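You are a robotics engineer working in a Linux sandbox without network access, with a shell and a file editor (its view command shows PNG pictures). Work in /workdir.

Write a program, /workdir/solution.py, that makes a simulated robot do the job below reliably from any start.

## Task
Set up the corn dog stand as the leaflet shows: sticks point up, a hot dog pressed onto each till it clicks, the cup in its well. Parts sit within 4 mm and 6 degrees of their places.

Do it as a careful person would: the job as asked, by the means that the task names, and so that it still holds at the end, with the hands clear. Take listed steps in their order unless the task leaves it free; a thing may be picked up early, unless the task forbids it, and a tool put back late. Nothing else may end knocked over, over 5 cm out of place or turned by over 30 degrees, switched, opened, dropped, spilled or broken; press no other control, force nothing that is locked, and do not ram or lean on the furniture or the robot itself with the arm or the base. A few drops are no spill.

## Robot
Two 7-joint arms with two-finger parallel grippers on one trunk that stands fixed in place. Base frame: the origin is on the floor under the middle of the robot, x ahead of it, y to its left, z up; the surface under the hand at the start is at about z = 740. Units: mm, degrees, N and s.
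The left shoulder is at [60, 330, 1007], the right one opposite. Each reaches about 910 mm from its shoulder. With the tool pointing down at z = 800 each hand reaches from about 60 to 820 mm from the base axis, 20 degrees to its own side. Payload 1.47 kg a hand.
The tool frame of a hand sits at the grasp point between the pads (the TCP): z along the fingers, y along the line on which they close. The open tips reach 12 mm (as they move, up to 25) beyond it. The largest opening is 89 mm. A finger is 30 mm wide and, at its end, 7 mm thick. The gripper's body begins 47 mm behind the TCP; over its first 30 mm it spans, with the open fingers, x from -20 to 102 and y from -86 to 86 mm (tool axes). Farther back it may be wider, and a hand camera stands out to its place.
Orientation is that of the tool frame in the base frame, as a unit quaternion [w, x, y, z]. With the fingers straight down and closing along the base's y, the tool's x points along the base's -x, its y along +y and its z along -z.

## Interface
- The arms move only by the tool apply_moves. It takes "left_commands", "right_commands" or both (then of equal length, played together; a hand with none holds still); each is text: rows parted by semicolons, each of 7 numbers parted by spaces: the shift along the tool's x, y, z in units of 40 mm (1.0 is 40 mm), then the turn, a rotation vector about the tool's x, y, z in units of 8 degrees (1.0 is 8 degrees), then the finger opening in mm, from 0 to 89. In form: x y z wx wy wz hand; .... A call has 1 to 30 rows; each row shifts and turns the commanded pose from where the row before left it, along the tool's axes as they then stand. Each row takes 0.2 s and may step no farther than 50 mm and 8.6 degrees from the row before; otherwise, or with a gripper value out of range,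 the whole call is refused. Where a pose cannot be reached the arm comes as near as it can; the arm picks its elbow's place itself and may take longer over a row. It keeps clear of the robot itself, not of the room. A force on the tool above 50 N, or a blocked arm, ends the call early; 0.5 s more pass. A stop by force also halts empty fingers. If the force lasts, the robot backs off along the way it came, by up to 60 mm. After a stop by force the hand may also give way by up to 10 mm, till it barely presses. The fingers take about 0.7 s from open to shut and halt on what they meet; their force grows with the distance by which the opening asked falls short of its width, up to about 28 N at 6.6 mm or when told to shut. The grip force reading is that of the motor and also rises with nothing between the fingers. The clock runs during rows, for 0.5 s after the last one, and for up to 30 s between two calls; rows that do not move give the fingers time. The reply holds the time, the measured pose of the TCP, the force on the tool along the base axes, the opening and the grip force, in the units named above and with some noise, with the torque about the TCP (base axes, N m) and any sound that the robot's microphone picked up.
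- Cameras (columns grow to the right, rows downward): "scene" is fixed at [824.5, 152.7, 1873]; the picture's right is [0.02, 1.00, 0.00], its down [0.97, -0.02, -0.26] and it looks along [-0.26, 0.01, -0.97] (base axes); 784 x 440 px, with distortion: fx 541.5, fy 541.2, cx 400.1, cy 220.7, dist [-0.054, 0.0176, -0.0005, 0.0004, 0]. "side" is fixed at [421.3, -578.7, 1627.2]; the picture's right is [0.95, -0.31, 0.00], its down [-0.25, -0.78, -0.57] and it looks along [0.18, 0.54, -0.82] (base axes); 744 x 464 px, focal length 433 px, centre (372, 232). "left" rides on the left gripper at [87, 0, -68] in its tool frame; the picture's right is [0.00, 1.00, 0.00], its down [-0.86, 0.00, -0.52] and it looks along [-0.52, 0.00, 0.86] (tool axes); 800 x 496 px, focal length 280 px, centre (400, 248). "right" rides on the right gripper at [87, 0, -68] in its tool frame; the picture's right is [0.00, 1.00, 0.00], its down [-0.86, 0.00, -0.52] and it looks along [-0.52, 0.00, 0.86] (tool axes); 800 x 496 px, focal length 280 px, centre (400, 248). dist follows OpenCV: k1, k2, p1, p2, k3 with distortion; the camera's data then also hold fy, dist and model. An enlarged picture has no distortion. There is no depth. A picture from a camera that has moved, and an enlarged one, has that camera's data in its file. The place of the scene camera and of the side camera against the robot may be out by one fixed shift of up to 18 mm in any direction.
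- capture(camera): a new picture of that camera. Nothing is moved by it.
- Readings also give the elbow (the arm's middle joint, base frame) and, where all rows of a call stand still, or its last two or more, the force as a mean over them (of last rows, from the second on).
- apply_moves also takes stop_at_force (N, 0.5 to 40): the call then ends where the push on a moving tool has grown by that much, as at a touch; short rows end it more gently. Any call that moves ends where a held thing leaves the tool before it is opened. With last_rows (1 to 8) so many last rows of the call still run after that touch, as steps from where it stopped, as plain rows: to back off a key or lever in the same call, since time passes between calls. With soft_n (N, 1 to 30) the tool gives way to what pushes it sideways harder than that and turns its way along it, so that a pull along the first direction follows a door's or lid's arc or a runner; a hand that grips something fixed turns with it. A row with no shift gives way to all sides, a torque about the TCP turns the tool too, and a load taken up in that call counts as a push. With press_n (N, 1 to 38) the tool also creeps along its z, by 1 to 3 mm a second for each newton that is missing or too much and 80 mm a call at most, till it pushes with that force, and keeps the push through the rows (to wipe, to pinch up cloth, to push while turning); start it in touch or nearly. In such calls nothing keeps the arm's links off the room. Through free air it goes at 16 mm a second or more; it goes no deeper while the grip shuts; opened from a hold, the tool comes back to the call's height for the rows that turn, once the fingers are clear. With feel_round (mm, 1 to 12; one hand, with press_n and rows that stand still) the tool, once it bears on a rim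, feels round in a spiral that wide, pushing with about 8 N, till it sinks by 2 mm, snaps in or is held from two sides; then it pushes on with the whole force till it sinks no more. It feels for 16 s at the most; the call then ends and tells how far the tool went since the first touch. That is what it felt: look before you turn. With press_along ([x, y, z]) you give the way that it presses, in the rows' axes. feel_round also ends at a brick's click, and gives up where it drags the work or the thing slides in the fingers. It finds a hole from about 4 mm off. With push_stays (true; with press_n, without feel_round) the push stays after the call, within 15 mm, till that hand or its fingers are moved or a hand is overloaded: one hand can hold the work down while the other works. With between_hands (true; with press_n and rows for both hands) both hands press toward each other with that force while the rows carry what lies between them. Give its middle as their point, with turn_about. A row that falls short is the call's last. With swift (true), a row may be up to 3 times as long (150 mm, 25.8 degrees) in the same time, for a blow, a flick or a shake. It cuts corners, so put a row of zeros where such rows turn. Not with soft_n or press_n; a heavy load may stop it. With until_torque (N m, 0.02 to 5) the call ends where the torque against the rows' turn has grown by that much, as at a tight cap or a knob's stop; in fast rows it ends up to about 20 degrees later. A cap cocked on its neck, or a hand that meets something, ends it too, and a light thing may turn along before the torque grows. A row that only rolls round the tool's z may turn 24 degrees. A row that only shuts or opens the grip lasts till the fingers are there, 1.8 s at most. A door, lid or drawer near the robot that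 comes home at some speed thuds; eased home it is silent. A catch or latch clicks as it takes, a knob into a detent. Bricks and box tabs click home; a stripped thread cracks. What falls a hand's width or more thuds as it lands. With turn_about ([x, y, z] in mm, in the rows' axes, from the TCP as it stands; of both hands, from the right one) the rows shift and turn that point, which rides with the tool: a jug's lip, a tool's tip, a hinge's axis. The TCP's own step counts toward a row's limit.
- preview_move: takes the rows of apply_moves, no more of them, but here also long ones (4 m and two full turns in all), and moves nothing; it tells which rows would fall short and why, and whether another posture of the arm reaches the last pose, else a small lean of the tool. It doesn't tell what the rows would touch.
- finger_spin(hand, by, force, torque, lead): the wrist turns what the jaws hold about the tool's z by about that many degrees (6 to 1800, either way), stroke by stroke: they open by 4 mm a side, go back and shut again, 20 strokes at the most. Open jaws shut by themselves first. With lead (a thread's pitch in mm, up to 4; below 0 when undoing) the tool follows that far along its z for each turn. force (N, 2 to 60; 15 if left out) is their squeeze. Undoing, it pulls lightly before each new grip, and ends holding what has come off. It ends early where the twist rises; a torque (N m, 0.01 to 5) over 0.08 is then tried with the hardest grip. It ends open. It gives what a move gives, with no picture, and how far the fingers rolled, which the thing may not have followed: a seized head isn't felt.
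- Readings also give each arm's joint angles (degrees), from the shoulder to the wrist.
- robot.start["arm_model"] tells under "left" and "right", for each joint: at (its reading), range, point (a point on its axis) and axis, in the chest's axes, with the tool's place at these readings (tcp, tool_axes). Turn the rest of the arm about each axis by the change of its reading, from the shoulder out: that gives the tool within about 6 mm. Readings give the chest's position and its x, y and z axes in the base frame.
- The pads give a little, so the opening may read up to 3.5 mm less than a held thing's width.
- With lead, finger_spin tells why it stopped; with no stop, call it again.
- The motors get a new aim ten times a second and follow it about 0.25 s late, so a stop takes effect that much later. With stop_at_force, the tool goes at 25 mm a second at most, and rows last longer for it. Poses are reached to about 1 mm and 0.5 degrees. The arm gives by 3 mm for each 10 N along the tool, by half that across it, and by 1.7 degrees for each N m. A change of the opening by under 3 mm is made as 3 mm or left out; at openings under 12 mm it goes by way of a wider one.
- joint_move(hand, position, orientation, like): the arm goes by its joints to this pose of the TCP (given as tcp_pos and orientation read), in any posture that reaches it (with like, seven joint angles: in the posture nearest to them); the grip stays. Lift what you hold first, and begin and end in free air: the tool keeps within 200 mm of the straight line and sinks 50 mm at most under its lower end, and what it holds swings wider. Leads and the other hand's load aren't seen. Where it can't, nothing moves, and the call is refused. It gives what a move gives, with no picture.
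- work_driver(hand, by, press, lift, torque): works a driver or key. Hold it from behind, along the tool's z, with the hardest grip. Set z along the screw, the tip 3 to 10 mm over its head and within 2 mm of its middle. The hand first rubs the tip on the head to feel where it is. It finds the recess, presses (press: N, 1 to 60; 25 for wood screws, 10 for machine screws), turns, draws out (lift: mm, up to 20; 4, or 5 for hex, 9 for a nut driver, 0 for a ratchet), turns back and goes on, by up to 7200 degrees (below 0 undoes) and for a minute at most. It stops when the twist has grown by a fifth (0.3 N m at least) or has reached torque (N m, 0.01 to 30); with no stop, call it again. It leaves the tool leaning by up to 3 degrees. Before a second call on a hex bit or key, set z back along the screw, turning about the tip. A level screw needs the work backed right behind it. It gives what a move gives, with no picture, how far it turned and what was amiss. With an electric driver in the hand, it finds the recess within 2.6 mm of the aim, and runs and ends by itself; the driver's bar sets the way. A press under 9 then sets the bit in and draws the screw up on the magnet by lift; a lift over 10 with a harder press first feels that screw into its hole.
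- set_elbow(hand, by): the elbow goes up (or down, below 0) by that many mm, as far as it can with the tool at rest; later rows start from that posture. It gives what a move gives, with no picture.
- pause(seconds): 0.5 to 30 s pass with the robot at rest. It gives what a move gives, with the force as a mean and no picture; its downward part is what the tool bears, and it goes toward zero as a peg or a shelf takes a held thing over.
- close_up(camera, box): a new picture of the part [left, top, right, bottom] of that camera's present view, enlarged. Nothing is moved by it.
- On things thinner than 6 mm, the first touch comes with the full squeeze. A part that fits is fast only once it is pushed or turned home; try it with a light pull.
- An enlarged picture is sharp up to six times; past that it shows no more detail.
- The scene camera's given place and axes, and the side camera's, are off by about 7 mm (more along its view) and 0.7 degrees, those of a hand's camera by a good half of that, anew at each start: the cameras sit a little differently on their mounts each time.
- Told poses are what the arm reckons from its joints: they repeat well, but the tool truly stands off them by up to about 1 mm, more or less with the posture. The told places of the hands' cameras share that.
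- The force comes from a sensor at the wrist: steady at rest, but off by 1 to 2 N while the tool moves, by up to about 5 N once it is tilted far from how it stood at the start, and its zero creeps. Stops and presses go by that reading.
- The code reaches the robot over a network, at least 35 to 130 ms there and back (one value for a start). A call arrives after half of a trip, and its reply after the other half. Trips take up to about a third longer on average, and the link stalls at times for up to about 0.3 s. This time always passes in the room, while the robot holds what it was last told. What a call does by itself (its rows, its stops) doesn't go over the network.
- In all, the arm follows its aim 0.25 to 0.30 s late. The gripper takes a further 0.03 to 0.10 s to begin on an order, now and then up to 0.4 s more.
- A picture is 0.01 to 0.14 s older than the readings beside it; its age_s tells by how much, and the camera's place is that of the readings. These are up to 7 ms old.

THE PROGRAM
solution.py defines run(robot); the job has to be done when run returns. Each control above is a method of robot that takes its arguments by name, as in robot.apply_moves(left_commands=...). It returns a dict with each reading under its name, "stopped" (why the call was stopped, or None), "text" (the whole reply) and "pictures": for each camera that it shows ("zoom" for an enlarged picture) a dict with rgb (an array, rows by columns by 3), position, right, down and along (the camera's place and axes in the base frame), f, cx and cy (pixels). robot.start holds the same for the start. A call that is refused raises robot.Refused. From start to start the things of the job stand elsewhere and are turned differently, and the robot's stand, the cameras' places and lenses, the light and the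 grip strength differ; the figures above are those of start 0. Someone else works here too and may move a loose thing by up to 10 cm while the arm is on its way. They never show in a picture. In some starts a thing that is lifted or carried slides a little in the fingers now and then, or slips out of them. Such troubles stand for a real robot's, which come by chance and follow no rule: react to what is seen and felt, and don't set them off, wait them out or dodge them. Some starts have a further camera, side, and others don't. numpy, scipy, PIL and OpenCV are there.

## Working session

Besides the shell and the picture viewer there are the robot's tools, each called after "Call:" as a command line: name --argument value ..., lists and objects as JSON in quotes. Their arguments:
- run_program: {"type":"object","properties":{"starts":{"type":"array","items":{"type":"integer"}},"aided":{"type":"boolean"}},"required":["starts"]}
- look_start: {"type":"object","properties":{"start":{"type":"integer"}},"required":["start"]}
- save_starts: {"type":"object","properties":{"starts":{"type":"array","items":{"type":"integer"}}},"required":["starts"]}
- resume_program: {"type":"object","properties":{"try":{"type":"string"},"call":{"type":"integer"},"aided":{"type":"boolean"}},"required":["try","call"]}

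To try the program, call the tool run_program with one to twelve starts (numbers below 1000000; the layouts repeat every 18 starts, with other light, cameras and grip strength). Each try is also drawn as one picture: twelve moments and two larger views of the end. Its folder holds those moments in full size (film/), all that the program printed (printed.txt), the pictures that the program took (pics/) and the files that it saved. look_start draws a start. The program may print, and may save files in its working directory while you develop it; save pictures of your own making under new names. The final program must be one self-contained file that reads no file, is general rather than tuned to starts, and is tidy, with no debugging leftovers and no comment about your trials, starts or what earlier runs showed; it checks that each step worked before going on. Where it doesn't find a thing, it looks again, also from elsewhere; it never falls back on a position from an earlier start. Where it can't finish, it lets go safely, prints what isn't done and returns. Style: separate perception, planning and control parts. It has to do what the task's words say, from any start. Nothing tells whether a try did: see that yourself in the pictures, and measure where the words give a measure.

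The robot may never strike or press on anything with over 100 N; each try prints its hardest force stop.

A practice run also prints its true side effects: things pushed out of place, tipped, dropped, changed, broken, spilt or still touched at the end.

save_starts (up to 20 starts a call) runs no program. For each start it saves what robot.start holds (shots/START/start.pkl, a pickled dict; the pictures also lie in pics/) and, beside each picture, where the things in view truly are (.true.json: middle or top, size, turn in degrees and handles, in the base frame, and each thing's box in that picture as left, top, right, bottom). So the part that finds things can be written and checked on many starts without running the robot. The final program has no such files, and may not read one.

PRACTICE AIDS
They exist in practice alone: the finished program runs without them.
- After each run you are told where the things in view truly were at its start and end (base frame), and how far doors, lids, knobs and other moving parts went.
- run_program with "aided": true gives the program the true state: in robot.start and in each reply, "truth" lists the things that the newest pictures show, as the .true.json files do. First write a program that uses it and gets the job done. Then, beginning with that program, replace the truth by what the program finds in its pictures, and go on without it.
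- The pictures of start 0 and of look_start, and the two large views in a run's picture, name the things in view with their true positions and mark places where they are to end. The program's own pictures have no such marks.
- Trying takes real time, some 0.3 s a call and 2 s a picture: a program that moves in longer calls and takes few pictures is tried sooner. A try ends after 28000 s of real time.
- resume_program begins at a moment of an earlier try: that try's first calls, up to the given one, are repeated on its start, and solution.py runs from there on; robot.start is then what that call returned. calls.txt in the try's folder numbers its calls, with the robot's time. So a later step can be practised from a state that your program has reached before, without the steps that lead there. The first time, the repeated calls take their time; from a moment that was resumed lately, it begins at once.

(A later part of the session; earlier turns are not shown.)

```bash
cd /workdir; cat > summ.py <<'E'
import pickle, json, glob
for s in range(18):
    st=pickle.load(open(f'shots/{s}/start.pkl','rb'))
    print('==',s, list(st['pictures']), st['left_tcp_pos'], st['right_tcp_pos'], st['chest position'], st['pictures']['scene']['position'], st['pictures']['scene']['rgb'].shape, st['pictures']['left']['rgb'].shape, st['pictures']['left']['f'])
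    seen={}
    for f in glob.glob(f'shots/{s}/pics/*.true.json'):
        for t in json.load(open(f))['things']:
            seen[(t['name'],tuple(t['centre']))]=t
    for k in sorted(seen):
        t=seen[k]; print('   ',t['name'],t['centre'],t['size'],t['yaw'],t['tilt'],t['foot_top_z'], {a:b for a,b in t.items() if a not in ('name','centre','size','yaw','tilt','foot_top_z','box')} or '')
E
python3 summ.py
python3 -c "
from PIL import Image
for j in range(3):
    W=Image.new('RGB',(1600,1500))
    for i in range(6):
        im=Image.open(f'shots/{j*6+i}/pics/000_scene.png'); W.paste(im,((i%2)*800,(i//2)*500))
    W.save(f'/tmp/sc{j}.png')
"
```

```text
== 0 ['scene', 'right', 'left', 'side'] [338.8, 617.6, 1010.0] [442.0, -136.9, 1002.4] [0.1, -0.0, 1007.0] [ 824.5  152.7 1873. ] (440, 784, 3) (496, 800, 3) 279.9
    dipping cup [485.0, -142.0, 805.0] [58.0, 58.0, 130.0] 123.0 0 [740.0, 870.0] 
    hot dog [466.0, -344.0, 760.0] [21.0, 22.0, 125.0] -165.0 90 [750.0, 771.0] 
    hot dog [508.0, -334.0, 760.0] [21.0, 22.0, 125.0] -165.0 90 [750.0, 771.0] 
    hot dog [550.0, -325.0, 760.0] [21.0, 22.0, 125.0] -165.0 90 [750.0, 771.0] 
    hot dog [592.0, -315.0, 760.0] [21.0, 22.0, 125.0] -165.0 90 [750.0, 771.0] 
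    hot dog [633.0, -306.0, 760.0] [21.0, 22.0, 125.0] -165.0 90 [750.0, 771.0] 
    hot dog [675.0, -296.0, 760.0] [21.0, 22.0, 125.0] -165.0 90 [750.0, 771.0] 
    pointed stick [577.0, 349.0, 761.0] [6.0, 6.0, 150.0] 170.0 90 [758.0, 764.0] 
    pointed stick [619.0, 342.0, 761.0] [6.0, 6.0, 150.0] 170.0 90 [758.0, 764.0] 
    pointed stick [661.0, 334.0, 761.0] [6.0, 6.0, 150.0] 170.0 90 [758.0, 764.0] 
    pointed stick [703.0, 326.0, 761.0] [6.0, 6.0, 150.0] 170.0 90 [758.0, 764.0] 
    pointed stick [746.0, 318.0, 761.0] [6.0, 6.0, 150.0] 170.0 90 [758.0, 764.0] 
    pointed stick [788.0, 310.0, 761.0] [6.0, 6.0, 150.0] 170.0 90 [758.0, 764.0] 
    ribbed board [571.0, -320.0, 750.0] [140.0, 270.0, 21.0] -77.0 0 [740.0, 761.0] 
    skewer block [615.0, 90.0, 758.0] [360.0, 100.0, 36.0] -15.0 0 [740.0, 776.0] 
== 1 ['scene', 'right', 'left', 'side'] [334.3, 621.8, 1086.3] [428.9, -174.3, 1046.5] [0.1, 0.0, 1007.0] [ 335.5  374.3 1855.6] (440, 784, 3) (496, 800, 3) 279.9
    dipping cup [511.0, -111.0, 805.0] [58.0, 58.0, 130.0] -170.0 0 [740.0, 870.0] 
    hot dog [573.0, -246.0, 760.0] [21.0, 22.0, 125.0] -176.0 90 [750.0, 771.0] 
    hot dog [616.0, -245.0, 760.0] [21.0, 22.0, 125.0] -176.0 90 [750.0, 771.0] 
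    hot dog [659.0, -244.0, 760.0] [21.0, 22.0, 125.0] -176.0 90 [750.0, 771.0] 
    hot dog [702.0, -243.0, 760.0] [21.0, 22.0, 125.0] -176.0 90 [750.0, 771.0] 
    hot dog [745.0, -242.0, 760.0] [21.0, 22.0, 125.0] -176.0 90 [750.0, 771.0] 
    hot dog [788.0, -241.0, 760.0] [21.0, 22.0, 125.0] -176.0 90 [750.0, 771.0] 
    pointed stick [593.0, 342.0, 761.0] [6.0, 6.0, 150.0] 178.0 90 [758.0, 764.0] 
    pointed stick [636.0, 340.0, 761.0] [6.0, 6.0, 150.0] 178.0 90 [758.0, 764.0] 
    pointed stick [679.0, 339.0, 761.0] [6.0, 6.0, 150.0] 178.0 90 [758.0, 764.0] 
    pointed stick [722.0, 337.0, 761.0] [6.0, 6.0, 150.0] 178.0 90 [758.0, 764.0] 
    pointed stick [765.0, 336.0, 761.0] [6.0, 6.0, 150.0] 178.0 90 [758.0, 764.0] 
    pointed stick [808.0, 334.0, 761.0] [6.0, 6.0, 150.0] 178.0 90 [758.0, 764.0] 
    ribbed board [681.0, -243.0, 750.0] [140.0, 270.0, 21.0] -89.0 0 [740.0, 761.0] 
    skewer block [721.0, 38.0, 758.0] [360.0, 100.0, 36.0] -73.0 0 [740.0, 776.0] 
== 2 ['scene', 'right', 'left', 'side'] [377.4, 104.0, 1097.7] [400.8, -232.3, 1038.9] [0.1, 0.1, 1006.9] [ 714.1 -184.  1754.3] (440, 784, 3) (496, 800, 3) 279.9
    dipping cup [705.0, -294.0, 805.0] [58.0, 58.0, 130.0] -167.0 0 [740.0, 870.0] 
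    hot dog [368.0, -350.0, 760.0] [21.0, 22.0, 125.0] -179.0 90 [750.0, 771.0] 
    hot dog [411.0, -351.0, 760.0] [21.0, 22.0, 125.0] -179.0 90 [750.0, 771.0] 
    hot dog [454.0, -352.0, 760.0] [21.0, 22.0, 125.0] -179.0 90 [750.0, 771.0] 
    hot dog [497.0, -353.0, 760.0] [21.0, 22.0, 125.0] -179.0 90 [750.0, 771.0] 
    hot dog [540.0, -354.0, 760.0] [21.0, 22.0, 125.0] -179.0 90 [750.0, 771.0] 
    hot dog [583.0, -355.0, 760.0] [21.0, 22.0, 125.0] -179.0 90 [750.0, 771.0] 
    pointed stick [415.0, 245.0, 761.0] [6.0, 6.0, 150.0] 180.0 90 [758.0, 764.0] 
    pointed stick [458.0, 245.0, 761.0] [6.0, 6.0, 150.0] 180.0 90 [758.0, 764.0] 
    pointed stick [501.0, 245.0, 761.0] [6.0, 6.0, 150.0] 180.0 90 [758.0, 764.0] 
    pointed stick [544.0, 245.0, 761.0] [6.0, 6.0, 150.0] 180.0 90 [758.0, 764.0] 
    pointed stick [587.0, 245.0, 761.0] [6.0, 6.0, 150.0] 180.0 90 [758.0, 764.0] 
    pointed stick [630.0, 244.0, 761.0] [6.0, 6.0, 150.0] 180.0 90 [758.0, 764.0] 
    ribbed board [476.0, -353.0, 750.0] [140.0, 270.0, 21.0] -91.0 0 [740.0, 761.0] 
    skewer block [531.0, -86.0, 758.0] [360.0, 100.0, 36.0] 1.0 0 [740.0, 776.0] 
    stick rest [523.0, 245.0, 751.0] [110.0, 260.0, 22.0] -90.0 0 [740.0, 762.0] 
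== 3 ['scene', 'right', 'left', 'side'] [374.9, 113.5, 1066.3] [548.5, -268.9, 996.2] [-0.0, -0.2, 1006.9] [  53.7  202.3 2057.1] (440, 784, 3) (496, 800, 3) 279.9
    dipping cup [667.0, -65.0, 805.0] [58.0, 58.0, 130.0] -75.0 0 [740.0, 870.0] 
    hot dog [428.0, -387.0, 760.0] [21.0, 22.0, 125.0] -162.0 90 [750.0, 771.0] 
    hot dog [470.0, -375.0, 760.0] [21.0, 22.0, 125.0] -162.0 90 [750.0, 771.0] 
    hot dog [511.0, -363.0, 760.0] [21.0, 22.0, 125.0] -162.0 90 [750.0, 771.0] 
    hot dog [553.0, -352.0, 760.0] [21.0, 22.0, 125.0] -162.0 90 [750.0, 771.0] 
    hot dog [594.0, -340.0, 760.0] [21.0, 22.0, 125.0] -162.0 90 [750.0, 771.0] 
    hot dog [635.0, -328.0, 760.0] [21.0, 22.0, 125.0] -162.0 90 [750.0, 771.0] 
    pointed stick [423.0, 311.0, 761.0] [6.0, 6.0, 150.0] 158.0 90 [758.0, 764.0] 
    pointed stick [463.0, 295.0, 761.0] [6.0, 6.0, 150.0] 158.0 90 [758.0, 764.0] 
    pointed stick [503.0, 278.0, 761.0] [6.0, 6.0, 150.0] 158.0 90 [758.0, 764.0] 
    pointed stick [543.0, 262.0, 761.0] [6.0, 6.0, 150.0] 158.0 90 [758.0, 764.0] 
    pointed stick [583.0, 246.0, 761.0] [6.0, 6.0, 150.0] 158.0 90 [758.0, 764.0] 
    pointed stick [622.0, 230.0, 761.0] [6.0, 6.0, 150.0] 158.0 90 [758.0, 764.0] 
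    ribbed board [532.0, -358.0, 750.0] [140.0, 270.0, 21.0] -74.0 0 [740.0, 761.0] 
    skewer block [469.0, -47.0, 758.0] [360.0, 100.0, 36.0] -121.0 0 [740.0, 776.0] 
    stick rest [523.0, 270.0, 751.0] [110.0, 260.0, 22.0] -112.0 0 [740.0, 762.0] 
== 4 ['scene', 'right', 'left', 'side'] [307.0, 644.9, 1046.4] [478.8, -102.2, 1090.0] [-0.0, -0.1, 1006.9] [ 380.6  464.7 1836.6] (440, 784, 3) (496, 800, 3) 279.9
    dipping cup [767.0, -48.0, 805.0] [58.0, 58.0, 130.0] 85.0 0 [740.0, 870.0] 
    hot dog [487.0, -195.0, 760.0] [21.0, 22.0, 125.0] -173.0 90 [750.0, 771.0] 
    hot dog [530.0, -192.0, 760.0] [21.0, 22.0, 125.0] -173.0 90 [750.0, 771.0] 
    hot dog [573.0, -188.0, 760.0] [21.0, 22.0, 125.0] -173.0 90 [750.0, 771.0] 
    hot dog [616.0, -185.0, 760.0] [21.0, 22.0, 125.0] -173.0 90 [750.0, 771.0] 
    hot dog [659.0, -181.0, 760.0] [21.0, 22.0, 125.0] -173.0 90 [750.0, 771.0] 
    hot dog [702.0, -178.0, 760.0] [21.0, 22.0, 125.0] -173.0 90 [750.0, 771.0] 
    pointed stick [581.0, 371.0, 761.0] [6.0, 6.0, 150.0] -173.0 90 [758.0, 764.0] 
    pointed stick [624.0, 376.0, 761.0] [6.0, 6.0, 150.0] -173.0 90 [758.0, 764.0] 
    pointed stick [667.0, 381.0, 761.0] [6.0, 6.0, 150.0] -173.0 90 [758.0, 764.0] 
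    pointed stick [710.0, 386.0, 761.0] [6.0, 6.0, 150.0] -173.0 90 [758.0, 764.0] 
    pointed stick [752.0, 391.0, 761.0] [6.0, 6.0, 150.0] -173.0 90 [758.0, 764.0] 
    pointed stick [795.0, 396.0, 761.0] [6.0, 6.0, 150.0] -173.0 90 [758.0, 764.0] 
    ribbed board [594.0, -186.0, 750.0] [140.0, 270.0, 21.0] -85.0 0 [740.0, 761.0] 
    skewer block [652.0, 105.0, 758.0] [360.0, 100.0, 36.0] 2.0 0 [740.0, 776.0] 
== 5 ['scene', 'right', 'left', 'side'] [320.1, 634.8, 1098.7] [437.6, -151.8, 1017.2] [0.1, -0.0, 1007.1] [ 260.   289.9 1867.2] (440, 784, 3) (496, 800, 3) 279.9
    dipping cup [627.0, -75.0, 805.0] [58.0, 58.0, 130.0] 99.0 0 [740.0, 870.0] 
    hot dog [418.0, -212.0, 760.0] [21.0, 22.0, 125.0] 160.0 90 [750.0, 771.0] 
    hot dog [458.0, -229.0, 760.0] [21.0, 22.0, 125.0] 160.0 90 [750.0, 771.0] 
    hot dog [498.0, -245.0, 760.0] [21.0, 22.0, 125.0] 160.0 90 [750.0, 771.0] 
    hot dog [538.0, -262.0, 760.0] [21.0, 22.0, 125.0] 160.0 90 [750.0, 771.0] 
    hot dog [577.0, -278.0, 760.0] [21.0, 22.0, 125.0] 160.0 90 [750.0, 771.0] 
    hot dog [617.0, -295.0, 760.0] [21.0, 22.0, 125.0] 160.0 90 [750.0, 771.0] 
    pointed stick [456.0, 338.0, 761.0] [6.0, 6.0, 150.0] -171.0 90 [758.0, 764.0] 
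    pointed stick [498.0, 345.0, 761.0] [6.0, 6.0, 150.0] -171.0 90 [758.0, 764.0] 
    pointed stick [541.0, 352.0, 761.0] [6.0, 6.0, 150.0] -171.0 90 [758.0, 764.0] 
    pointed stick [583.0, 358.0, 761.0] [6.0, 6.0, 150.0] -171.0 90 [758.0, 764.0] 
    pointed stick [626.0, 365.0, 761.0] [6.0, 6.0, 150.0] -171.0 90 [758.0, 764.0] 
    pointed stick [668.0, 372.0, 761.0] [6.0, 6.0, 150.0] -171.0 90 [758.0, 764.0] 
    ribbed board [518.0, -254.0, 750.0] [140.0, 270.0, 21.0] -113.0 0 [740.0, 761.0] 
    skewer block [547.0, 85.0, 758.0] [360.0, 100.0, 36.0] 173.0 0 [740.0, 776.0] 
== 6 ['scene', 'right', 'left', 'side'] [435.2, 157.9, 1048.1] [411.9, -210.5, 1054.5] [-0.1, -0.1, 1006.9] [ 419.8 -255.9 1792.7] (440, 784, 3) (496, 800, 3) 279.9
    dipping cup [716.0, -59.0, 805.0] [58.0, 58.0, 130.0] 109.0 0 [740.0, 870.0] 
    hot dog [449.0, -406.0, 760.0] [21.0, 22.0, 125.0] -175.0 90 [750.0, 771.0] 
    hot dog [492.0, -404.0, 760.0] [21.0, 22.0, 125.0] -175.0 90 [750.0, 771.0] 
    hot dog [535.0, -403.0, 760.0] [21.0, 22.0, 125.0] -175.0 90 [750.0, 771.0] 
    hot dog [578.0, -401.0, 760.0] [21.0, 22.0, 125.0] -175.0 90 [750.0, 771.0] 
    hot dog [620.0, -399.0, 760.0] [21.0, 22.0, 125.0] -175.0 90 [750.0, 771.0] 
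    hot dog [663.0, -397.0, 760.0] [21.0, 22.0, 125.0] -175.0 90 [750.0, 771.0] 
    pointed stick [545.0, 266.0, 761.0] [6.0, 6.0, 150.0] 171.0 90 [758.0, 764.0] 
    pointed stick [588.0, 259.0, 761.0] [6.0, 6.0, 150.0] 171.0 90 [758.0, 764.0] 
    pointed stick [630.0, 252.0, 761.0] [6.0, 6.0, 150.0] 171.0 90 [758.0, 764.0] 
    pointed stick [673.0, 245.0, 761.0] [6.0, 6.0, 150.0] 171.0 90 [758.0, 764.0] 
    pointed stick [715.0, 239.0, 761.0] [6.0, 6.0, 150.0] 171.0 90 [758.0, 764.0] 
    pointed stick [758.0, 232.0, 761.0] [6.0, 6.0, 150.0] 171.0 90 [758.0, 764.0] 
    ribbed board [556.0, -402.0, 750.0] [140.0, 270.0, 21.0] -88.0 0 [740.0, 761.0] 
    skewer block [507.0, -48.0, 758.0] [360.0, 100.0, 36.0] -83.0 0 [740.0, 776.0] 
    stick rest [652.0, 249.0, 751.0] [110.0, 260.0, 22.0] -99.0 0 [740.0, 762.0] 
== 7 ['scene', 'right', 'left', 'side'] [427.8, 176.2, 1066.5] [422.3, -189.7, 1073.0] [-0.0, -0.1, 1007.0] [ 331.9 -117.  1787.5] (440, 784, 3) (496, 800, 3) 279.9
    dipping cup [673.0, -94.0, 805.0] [58.0, 58.0, 130.0] -27.0 0 [740.0, 870.0] 
    hot dog [549.0, -392.0, 760.0] [21.0, 22.0, 125.0] -162.0 90 [750.0, 771.0] 
    hot dog [590.0, -380.0, 760.0] [21.0, 22.0, 125.0] -162.0 90 [750.0, 771.0] 
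    hot dog [631.0, -368.0, 760.0] [21.0, 22.0, 125.0] -162.0 90 [750.0, 771.0] 
    hot dog [673.0, -356.0, 760.0] [21.0, 22.0, 125.0] -162.0 90 [750.0, 771.0] 
    hot dog [714.0, -345.0, 760.0] [21.0, 22.0, 125.0] -162.0 90 [750.0, 771.0] 
    hot dog [755.0, -333.0, 760.0] [21.0, 22.0, 125.0] -162.0 90 [750.0, 771.0] 
    pointed stick [590.0, 352.0, 761.0] [6.0, 6.0, 150.0] 165.0 90 [758.0, 764.0] 
    pointed stick [632.0, 341.0, 761.0] [6.0, 6.0, 150.0] 165.0 90 [758.0, 764.0] 
    pointed stick [673.0, 330.0, 761.0] [6.0, 6.0, 150.0] 165.0 90 [758.0, 764.0] 
    pointed stick [715.0, 319.0, 761.0] [6.0, 6.0, 150.0] 165.0 90 [758.0, 764.0] 
    pointed stick [756.0, 308.0, 761.0] [6.0, 6.0, 150.0] 165.0 90 [758.0, 764.0] 
    pointed stick [798.0, 297.0, 761.0] [6.0, 6.0, 150.0] 165.0 90 [758.0, 764.0] 
    ribbed board [652.0, -362.0, 750.0] [140.0, 270.0, 21.0] -74.0 0 [740.0, 761.0] 
    skewer block [609.0, 57.0, 758.0] [360.0, 100.0, 36.0] -4.0 0 [740.0, 776.0] 
    stick rest [694.0, 325.0, 751.0] [110.0, 260.0, 22.0] -105.0 0 [740.0, 762.0] 
== 8 ['scene', 'right', 'left', 'side'] [514.9, 329.5, 991.4] [449.3, -111.6, 1057.8] [0.1, 0.1, 1007.0] [ 276.3 -223.3 1756.7] (440, 784, 3) (496, 800, 3) 279.9
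    dipping cup [372.0, -84.0, 805.0] [58.0, 58.0, 130.0] -100.0 0 [740.0, 870.0] 
    hot dog [484.0, -295.0, 760.0] [21.0, 22.0, 125.0] -159.0 90 [750.0, 771.0] 
    hot dog [525.0, -281.0, 760.0] [21.0, 22.0, 125.0] -159.0 90 [750.0, 771.0] 
    hot dog [566.0, -268.0, 760.0] [21.0, 22.0, 125.0] -159.0 90 [750.0, 771.0] 
    hot dog [607.0, -254.0, 760.0] [21.0, 22.0, 125.0] -159.0 90 [750.0, 771.0] 
    hot dog [648.0, -241.0, 760.0] [21.0, 22.0, 125.0] -159.0 90 [750.0, 771.0] 
    hot dog [689.0, -227.0, 760.0] [21.0, 22.0, 125.0] -159.0 90 [750.0, 771.0] 
    pointed stick [366.0, 457.0, 761.0] [6.0, 6.0, 150.0] 149.0 90 [758.0, 764.0] 
    pointed stick [403.0, 435.0, 761.0] [6.0, 6.0, 150.0] 149.0 90 [758.0, 764.0] 
    pointed stick [440.0, 413.0, 761.0] [6.0, 6.0, 150.0] 149.0 90 [758.0, 764.0] 
    pointed stick [476.0, 391.0, 761.0] [6.0, 6.0, 150.0] 149.0 90 [758.0, 764.0] 
    pointed stick [513.0, 369.0, 761.0] [6.0, 6.0, 150.0] 149.0 90 [758.0, 764.0] 
    pointed stick [550.0, 346.0, 761.0] [6.0, 6.0, 150.0] 149.0 90 [758.0, 764.0] 
    ribbed board [586.0, -261.0, 750.0] [140.0, 270.0, 21.0] -72.0 0 [740.0, 761.0] 
    skewer block [518.0, 67.0, 758.0] [360.0, 100.0, 36.0] -93.0 0 [740.0, 776.0] 
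    stick rest [458.0, 402.0, 751.0] [110.0, 260.0, 22.0] -121.0 0 [740.0, 762.0] 
== 9 ['scene', 'right', 'left', 'side'] [469.2, 644.6, 1011.9] [400.1, -231.4, 1096.9] [0.0, -0.1, 1007.0] [ 383.  -204.9 1885.7] (440, 784, 3) (496, 800, 3) 279.9
    dipping cup [795.0, -381.0, 805.0] [58.0, 58.0, 130.0] -39.0 0 [740.0, 870.0] 
    hot dog [474.0, -402.0, 760.0] [21.0, 22.0, 125.0] -165.0 90 [750.0, 771.0] 
    hot dog [516.0, -392.0, 760.0] [21.0, 22.0, 125.0] -165.0 90 [750.0, 771.0] 
    hot dog [558.0, -383.0, 760.0] [21.0, 22.0, 125.0] -165.0 90 [750.0, 771.0] 
    hot dog [600.0, -373.0, 760.0] [21.0, 22.0, 125.0] -165.0 90 [750.0, 771.0] 
    hot dog [642.0, -364.0, 760.0] [21.0, 22.0, 125.0] -165.0 90 [750.0, 771.0] 
    hot dog [684.0, -355.0, 760.0] [21.0, 22.0, 125.0] -165.0 90 [750.0, 771.0] 
    pointed stick [510.0, 199.0, 761.0] [6.0, 6.0, 150.0] -158.0 90 [758.0, 764.0] 
    pointed stick [550.0, 215.0, 761.0] [6.0, 6.0, 150.0] -158.0 90 [758.0, 764.0] 
    pointed stick [590.0, 231.0, 761.0] [6.0, 6.0, 150.0] -158.0 90 [758.0, 764.0] 
    pointed stick [630.0, 248.0, 761.0] [6.0, 6.0, 150.0] -158.0 90 [758.0, 764.0] 
    pointed stick [670.0, 264.0, 761.0] [6.0, 6.0, 150.0] -158.0 90 [758.0, 764.0] 
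    pointed stick [709.0, 280.0, 761.0] [6.0, 6.0, 150.0] -158.0 90 [758.0, 764.0] 
    ribbed board [579.0, -378.0, 750.0] [140.0, 270.0, 21.0] -77.0 0 [740.0, 761.0] 
    skewer block [620.0, -51.0, 758.0] [360.0, 100.0, 36.0] 33.0 0 [740.0, 776.0] 
== 10 ['scene', 'right', 'left', 'side'] [432.8, 325.0, 1027.6] [448.1, -114.0, 1012.5] [0.0, -0.1, 1007.1] [ 645.7   -9.9 1815.3] (440, 784, 3) (496, 800, 3) 279.9
    dipping cup [701.0, -282.0, 805.0] [58.0, 58.0, 130.0] -106.0 0 [740.0, 870.0] 
    hot dog [391.0, -258.0, 760.0] [21.0, 22.0, 125.0] -170.0 90 [750.0, 771.0] 
    hot dog [433.0, -252.0, 760.0] [21.0, 22.0, 125.0] -170.0 90 [750.0, 771.0] 
    hot dog [476.0, -247.0, 760.0] [21.0, 22.0, 125.0] -170.0 90 [750.0, 771.0] 
    hot dog [519.0, -241.0, 760.0] [21.0, 22.0, 125.0] -170.0 90 [750.0, 771.0] 
    hot dog [561.0, -236.0, 760.0] [21.0, 22.0, 125.0] -170.0 90 [750.0, 771.0] 
    hot dog [604.0, -231.0, 760.0] [21.0, 22.0, 125.0] -170.0 90 [750.0, 771.0] 
    pointed stick [417.0, 421.0, 761.0] [6.0, 6.0, 150.0] -176.0 90 [758.0, 764.0] 
    pointed stick [460.0, 424.0, 761.0] [6.0, 6.0, 150.0] -176.0 90 [758.0, 764.0] 
    pointed stick [502.0, 428.0, 761.0] [6.0, 6.0, 150.0] -176.0 90 [758.0, 764.0] 
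    pointed stick [545.0, 431.0, 761.0] [6.0, 6.0, 150.0] -176.0 90 [758.0, 764.0] 
    pointed stick [588.0, 434.0, 761.0] [6.0, 6.0, 150.0] -176.0 90 [758.0, 764.0] 
    pointed stick [631.0, 437.0, 761.0] [6.0, 6.0, 150.0] -176.0 90 [758.0, 764.0] 
    ribbed board [497.0, -244.0, 750.0] [140.0, 270.0, 21.0] -83.0 0 [740.0, 761.0] 
    skewer block [495.0, 134.0, 758.0] [360.0, 100.0, 36.0] -13.0 0 [740.0, 776.0] 
    stick rest [524.0, 429.0, 751.0] [110.0, 260.0, 22.0] -86.0 0 [740.0, 762.0] 
== 11 ['scene', 'right', 'left', 'side'] [436.4, 153.6, 1061.7] [334.9, -621.7, 1076.8] [0.1, 0.1, 1006.9] [ 281.2 -334.2 1855.1] (440, 784, 3) (496, 800, 3) 279.9
    dipping cup [656.0, -39.0, 805.0] [58.0, 58.0, 130.0] -93.0 0 [740.0, 870.0] 
    hot dog [570.0, -348.0, 760.0] [21.0, 22.0, 125.0] -180.0 90 [750.0, 771.0] 
    hot dog [613.0, -349.0, 760.0] [21.0, 22.0, 125.0] -180.0 90 [750.0, 771.0] 
    hot dog [656.0, -351.0, 760.0] [21.0, 22.0, 125.0] -180.0 90 [750.0, 771.0] 
    hot dog [699.0, -352.0, 760.0] [21.0, 22.0, 125.0] -180.0 90 [750.0, 771.0] 
    hot dog [742.0, -354.0, 760.0] [21.0, 22.0, 125.0] -180.0 90 [750.0, 771.0] 
    hot dog [785.0, -355.0, 760.0] [21.0, 22.0, 125.0] -180.0 90 [750.0, 771.0] 
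    muffin [425.0, -880.0, 756.0] [48.0, 48.0, 32.0] -40.0 0 [740.0, 772.0] 
    pointed stick [459.0, 279.0, 761.0] [6.0, 6.0, 150.0] -174.0 90 [758.0, 764.0] 
    pointed stick [502.0, 284.0, 761.0] [6.0, 6.0, 150.0] -174.0 90 [758.0, 764.0] 
    pointed stick [545.0, 288.0, 761.0] [6.0, 6.0, 150.0] -174.0 90 [758.0, 764.0] 
    pointed stick [587.0, 293.0, 761.0] [6.0, 6.0, 150.0] -174.0 90 [758.0, 764.0] 
    pointed stick [630.0, 298.0, 761.0] [6.0, 6.0, 150.0] -174.0 90 [758.0, 764.0] 
    pointed stick [673.0, 303.0, 761.0] [6.0, 6.0, 150.0] -174.0 90 [758.0, 764.0] 
    skewer block [504.0, -53.0, 758.0] [360.0, 100.0, 36.0] 71.0 0 [740.0, 776.0] 
    stick rest [566.0, 291.0, 751.0] [110.0, 260.0, 22.0] -84.0 0 [740.0, 762.0] 
== 12 ['scene', 'right', 'left', 'side'] [385.9, 255.7, 1069.9] [431.9, -166.0, 1027.2] [0.0, -0.0, 1007.0] [ 7.5940e+02 -1.2000e+00  1.7707e+03] (440, 784, 3) (496, 800, 3) 279.9
    dipping cup [688.0, 74.0, 805.0] [58.0, 58.0, 130.0] 1.0 0 [740.0, 870.0] 
    hot dog [379.0, -222.0, 760.0] [21.0, 22.0, 125.0] 156.0 90 [750.0, 771.0] 
    hot dog [417.0, -242.0, 760.0] [21.0, 22.0, 125.0] 156.0 90 [750.0, 771.0] 
    hot dog [455.0, -261.0, 760.0] [21.0, 22.0, 125.0] 156.0 90 [750.0, 771.0] 
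    hot dog [494.0, -280.0, 760.0] [21.0, 22.0, 125.0] 156.0 90 [750.0, 771.0] 
    hot dog [532.0, -300.0, 760.0] [21.0, 22.0, 125.0] 156.0 90 [750.0, 771.0] 
    hot dog [571.0, -319.0, 760.0] [21.0, 22.0, 125.0] 156.0 90 [750.0, 771.0] 
    pointed stick [370.0, 393.0, 761.0] [6.0, 6.0, 150.0] 172.0 90 [758.0, 764.0] 
    pointed stick [413.0, 387.0, 761.0] [6.0, 6.0, 150.0] 172.0 90 [758.0, 764.0] 
    pointed stick [455.0, 381.0, 761.0] [6.0, 6.0, 150.0] 172.0 90 [758.0, 764.0] 
    pointed stick [498.0, 374.0, 761.0] [6.0, 6.0, 150.0] 172.0 90 [758.0, 764.0] 
    pointed stick [541.0, 368.0, 761.0] [6.0, 6.0, 150.0] 172.0 90 [758.0, 764.0] 
    pointed stick [583.0, 362.0, 761.0] [6.0, 6.0, 150.0] 172.0 90 [758.0, 764.0] 
    ribbed board [475.0, -271.0, 750.0] [140.0, 270.0, 21.0] -117.0 0 [740.0, 761.0] 
    skewer block [496.0, 46.0, 758.0] [360.0, 100.0, 36.0] 54.0 0 [740.0, 776.0] 
    stick rest [477.0, 378.0, 751.0] [110.0, 260.0, 22.0] -98.0 0 [740.0, 762.0] 
== 13 ['scene', 'right', 'left', 'side'] [414.1, 208.1, 1032.4] [429.3, -173.5, 1052.9] [0.1, 0.1, 1006.9] [ 716.1 -226.3 2120. ] (440, 784, 3) (496, 800, 3) 279.9
    dipping cup [777.0, -210.0, 805.0] [58.0, 58.0, 130.0] -133.0 0 [740.0, 870.0] 
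    hot dog [382.0, -278.0, 760.0] [21.0, 22.0, 125.0] 180.0 90 [750.0, 771.0] 
    hot dog [425.0, -280.0, 760.0] [21.0, 22.0, 125.0] 180.0 90 [750.0, 771.0] 
    hot dog [468.0, -282.0, 760.0] [21.0, 22.0, 125.0] 180.0 90 [750.0, 771.0] 
    hot dog [511.0, -284.0, 760.0] [21.0, 22.0, 125.0] 180.0 90 [750.0, 771.0] 
    hot dog [554.0, -285.0, 760.0] [21.0, 22.0, 125.0] 180.0 90 [750.0, 771.0] 
    hot dog [597.0, -287.0, 760.0] [21.0, 22.0, 125.0] 180.0 90 [750.0, 771.0] 
    pointed stick [447.0, 317.0, 761.0] [6.0, 6.0, 150.0] 179.0 90 [758.0, 764.0] 
    pointed stick [490.0, 317.0, 761.0] [6.0, 6.0, 150.0] 179.0 90 [758.0, 764.0] 
    pointed stick [533.0, 316.0, 761.0] [6.0, 6.0, 150.0] 179.0 90 [758.0, 764.0] 
    pointed stick [576.0, 316.0, 761.0] [6.0, 6.0, 150.0] 179.0 90 [758.0, 764.0] 
    pointed stick [619.0, 315.0, 761.0] [6.0, 6.0, 150.0] 179.0 90 [758.0, 764.0] 
    pointed stick [662.0, 315.0, 761.0] [6.0, 6.0, 150.0] 179.0 90 [758.0, 764.0] 
    ribbed board [490.0, -283.0, 750.0] [140.0, 270.0, 21.0] -93.0 0 [740.0, 761.0] 
    skewer block [531.0, 1.0, 758.0] [360.0, 100.0, 36.0] -105.0 0 [740.0, 776.0] 
    stick rest [555.0, 316.0, 751.0] [110.0, 260.0, 22.0] -91.0 0 [740.0, 762.0] 
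== 14 ['scene', 'right', 'left', 'side'] [394.0, 550.8, 1058.7] [497.1, -304.6, 994.8] [-0.1, -0.0, 1007.0] [ 371.4  358.  1848.5] (440, 784, 3) (496, 800, 3) 279.9
    dipping cup [857.0, -226.0, 805.0] [58.0, 58.0, 130.0] -169.0 0 [740.0, 870.0] 
    hot dog [501.0, -409.0, 760.0] [21.0, 22.0, 125.0] 177.0 90 [750.0, 771.0] 
    hot dog [544.0, -413.0, 760.0] [21.0, 22.0, 125.0] 177.0 90 [750.0, 771.0] 
    hot dog [587.0, -417.0, 760.0] [21.0, 22.0, 125.0] 177.0 90 [750.0, 771.0] 
    hot dog [629.0, -421.0, 760.0] [21.0, 22.0, 125.0] 177.0 90 [750.0, 771.0] 
    hot dog [672.0, -425.0, 760.0] [21.0, 22.0, 125.0] 177.0 90 [750.0, 771.0] 
    hot dog [715.0, -428.0, 760.0] [21.0, 22.0, 125.0] 177.0 90 [750.0, 771.0] 
    pointed stick [637.0, 171.0, 761.0] [6.0, 6.0, 150.0] -176.0 90 [758.0, 764.0] 
    pointed stick [680.0, 174.0, 761.0] [6.0, 6.0, 150.0] -176.0 90 [758.0, 764.0] 
    pointed stick [723.0, 177.0, 761.0] [6.0, 6.0, 150.0] -176.0 90 [758.0, 764.0] 
    pointed stick [766.0, 179.0, 761.0] [6.0, 6.0, 150.0] -176.0 90 [758.0, 764.0] 
    pointed stick [809.0, 182.0, 761.0] [6.0, 6.0, 150.0] -176.0 90 [758.0, 764.0] 
    pointed stick [852.0, 185.0, 761.0] [6.0, 6.0, 150.0] -176.0 90 [758.0, 764.0] 
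    ribbed board [608.0, -419.0, 750.0] [140.0, 270.0, 21.0] -95.0 0 [740.0, 761.0] 
    skewer block [593.0, -104.0, 758.0] [360.0, 100.0, 36.0] -89.0 0 [740.0, 776.0] 
== 15 ['scene', 'right', 'left', 'side'] [370.6, 125.4, 1080.5] [347.5, -608.4, 1038.9] [-0.1, -0.0, 1006.9] [ 748.7 -148.9 1942. ] (440, 784, 3) (496, 800, 3) 279.9
    dipping cup [805.0, 73.0, 805.0] [58.0, 58.0, 130.0] -142.0 0 [740.0, 870.0] 
    hot dog [587.0, -412.0, 760.0] [21.0, 22.0, 125.0] -147.0 90 [750.0, 771.0] 
    hot dog [624.0, -390.0, 760.0] [21.0, 22.0, 125.0] -147.0 90 [750.0, 771.0] 
    hot dog [661.0, -368.0, 760.0] [21.0, 22.0, 125.0] -147.0 90 [750.0, 771.0] 
    hot dog [698.0, -346.0, 760.0] [21.0, 22.0, 125.0] -147.0 90 [750.0, 771.0] 
    hot dog [735.0, -324.0, 760.0] [21.0, 22.0, 125.0] -147.0 90 [750.0, 771.0] 
    hot dog [772.0, -303.0, 760.0] [21.0, 22.0, 125.0] -147.0 90 [750.0, 771.0] 
    muffin [525.0, -880.0, 756.0] [48.0, 48.0, 32.0] -40.0 0 [740.0, 772.0] 
    pointed stick [550.0, 336.0, 761.0] [6.0, 6.0, 150.0] 175.0 90 [758.0, 764.0] 
    pointed stick [593.0, 332.0, 761.0] [6.0, 6.0, 150.0] 175.0 90 [758.0, 764.0] 
    pointed stick [635.0, 328.0, 761.0] [6.0, 6.0, 150.0] 175.0 90 [758.0, 764.0] 
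    pointed stick [678.0, 324.0, 761.0] [6.0, 6.0, 150.0] 175.0 90 [758.0, 764.0] 
    pointed stick [721.0, 320.0, 761.0] [6.0, 6.0, 150.0] 175.0 90 [758.0, 764.0] 
    pointed stick [764.0, 316.0, 761.0] [6.0, 6.0, 150.0] 175.0 90 [758.0, 764.0] 
    skewer block [616.0, 3.0, 758.0] [360.0, 100.0, 36.0] 66.0 0 [740.0, 776.0] 
== 16 ['scene', 'right', 'left', 'side'] [391.1, 247.6, 1080.4] [452.3, -97.0, 1042.1] [0.1, 0.1, 1006.9] [ 730.4 -140.5 1754. ] (440, 784, 3) (496, 800, 3) 279.9
    dipping cup [712.0, 91.0, 805.0] [58.0, 58.0, 130.0] -176.0 0 [740.0, 870.0] 
    hot dog [426.0, -186.0, 760.0] [21.0, 22.0, 125.0] 175.0 90 [750.0, 771.0] 
    hot dog [468.0, -191.0, 760.0] [21.0, 22.0, 125.0] 175.0 90 [750.0, 771.0] 
    hot dog [511.0, -196.0, 760.0] [21.0, 22.0, 125.0] 175.0 90 [750.0, 771.0] 
    hot dog [554.0, -202.0, 760.0] [21.0, 22.0, 125.0] 175.0 90 [750.0, 771.0] 
    hot dog [596.0, -207.0, 760.0] [21.0, 22.0, 125.0] 175.0 90 [750.0, 771.0] 
    hot dog [639.0, -212.0, 760.0] [21.0, 22.0, 125.0] 175.0 90 [750.0, 771.0] 
    pointed stick [466.0, 363.0, 761.0] [6.0, 6.0, 150.0] -162.0 90 [758.0, 764.0] 
    pointed stick [507.0, 376.0, 761.0] [6.0, 6.0, 150.0] -162.0 90 [758.0, 764.0] 
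    pointed stick [548.0, 389.0, 761.0] [6.0, 6.0, 150.0] -162.0 90 [758.0, 764.0] 
    pointed stick [589.0, 402.0, 761.0] [6.0, 6.0, 150.0] -162.0 90 [758.0, 764.0] 
    pointed stick [630.0, 415.0, 761.0] [6.0, 6.0, 150.0] -162.0 90 [758.0, 764.0] 
    pointed stick [671.0, 427.0, 761.0] [6.0, 6.0, 150.0] -162.0 90 [758.0, 764.0] 
    ribbed board [532.0, -199.0, 750.0] [140.0, 270.0, 21.0] -97.0 0 [740.0, 761.0] 
    skewer block [604.0, 85.0, 758.0] [360.0, 100.0, 36.0] 88.0 0 [740.0, 776.0] 
    stick rest [568.0, 395.0, 751.0] [110.0, 260.0, 22.0] -73.0 0 [740.0, 762.0] 
== 17 ['scene', 'right', 'left', 'side'] [380.8, 90.7, 1083.7] [364.2, -286.7, 1094.3] [-0.1, -0.0, 1007.0] [ 368.6 -128.9 1784.4] (440, 784, 3) (496, 800, 3) 279.9
    dipping cup [591.0, -187.0, 805.0] [58.0, 58.0, 130.0] -31.0 0 [740.0, 870.0] 
    hot dog [437.0, -395.0, 760.0] [21.0, 22.0, 125.0] -178.0 90 [750.0, 771.0] 
    hot dog [480.0, -395.0, 760.0] [21.0, 22.0, 125.0] -178.0 90 [750.0, 771.0] 
    hot dog [523.0, -395.0, 760.0] [21.0, 22.0, 125.0] -178.0 90 [750.0, 771.0] 
    hot dog [566.0, -395.0, 760.0] [21.0, 22.0, 125.0] -178.0 90 [750.0, 771.0] 
    hot dog [609.0, -395.0, 760.0] [21.0, 22.0, 125.0] -178.0 90 [750.0, 771.0] 
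    hot dog [652.0, -395.0, 760.0] [21.0, 22.0, 125.0] -178.0 90 [750.0, 771.0] 
    pointed stick [434.0, 214.0, 761.0] [6.0, 6.0, 150.0] -179.0 90 [758.0, 764.0] 
    pointed stick [477.0, 214.0, 761.0] [6.0, 6.0, 150.0] -179.0 90 [758.0, 764.0] 
    pointed stick [520.0, 214.0, 761.0] [6.0, 6.0, 150.0] -179.0 90 [758.0, 764.0] 
    pointed stick [563.0, 215.0, 761.0] [6.0, 6.0, 150.0] -179.0 90 [758.0, 764.0] 
    pointed stick [606.0, 215.0, 761.0] [6.0, 6.0, 150.0] -179.0 90 [758.0, 764.0] 
    pointed stick [649.0, 216.0, 761.0] [6.0, 6.0, 150.0] -179.0 90 [758.0, 764.0] 
    ribbed board [545.0, -395.0, 750.0] [140.0, 270.0, 21.0] -90.0 0 [740.0, 761.0] 
    skewer block [463.0, -120.0, 758.0] [360.0, 100.0, 36.0] -98.0 0 [740.0, 776.0] 
    stick rest [541.0, 215.0, 751.0] [110.0, 260.0, 22.0] -89.0 0 [740.0, 762.0] 
```

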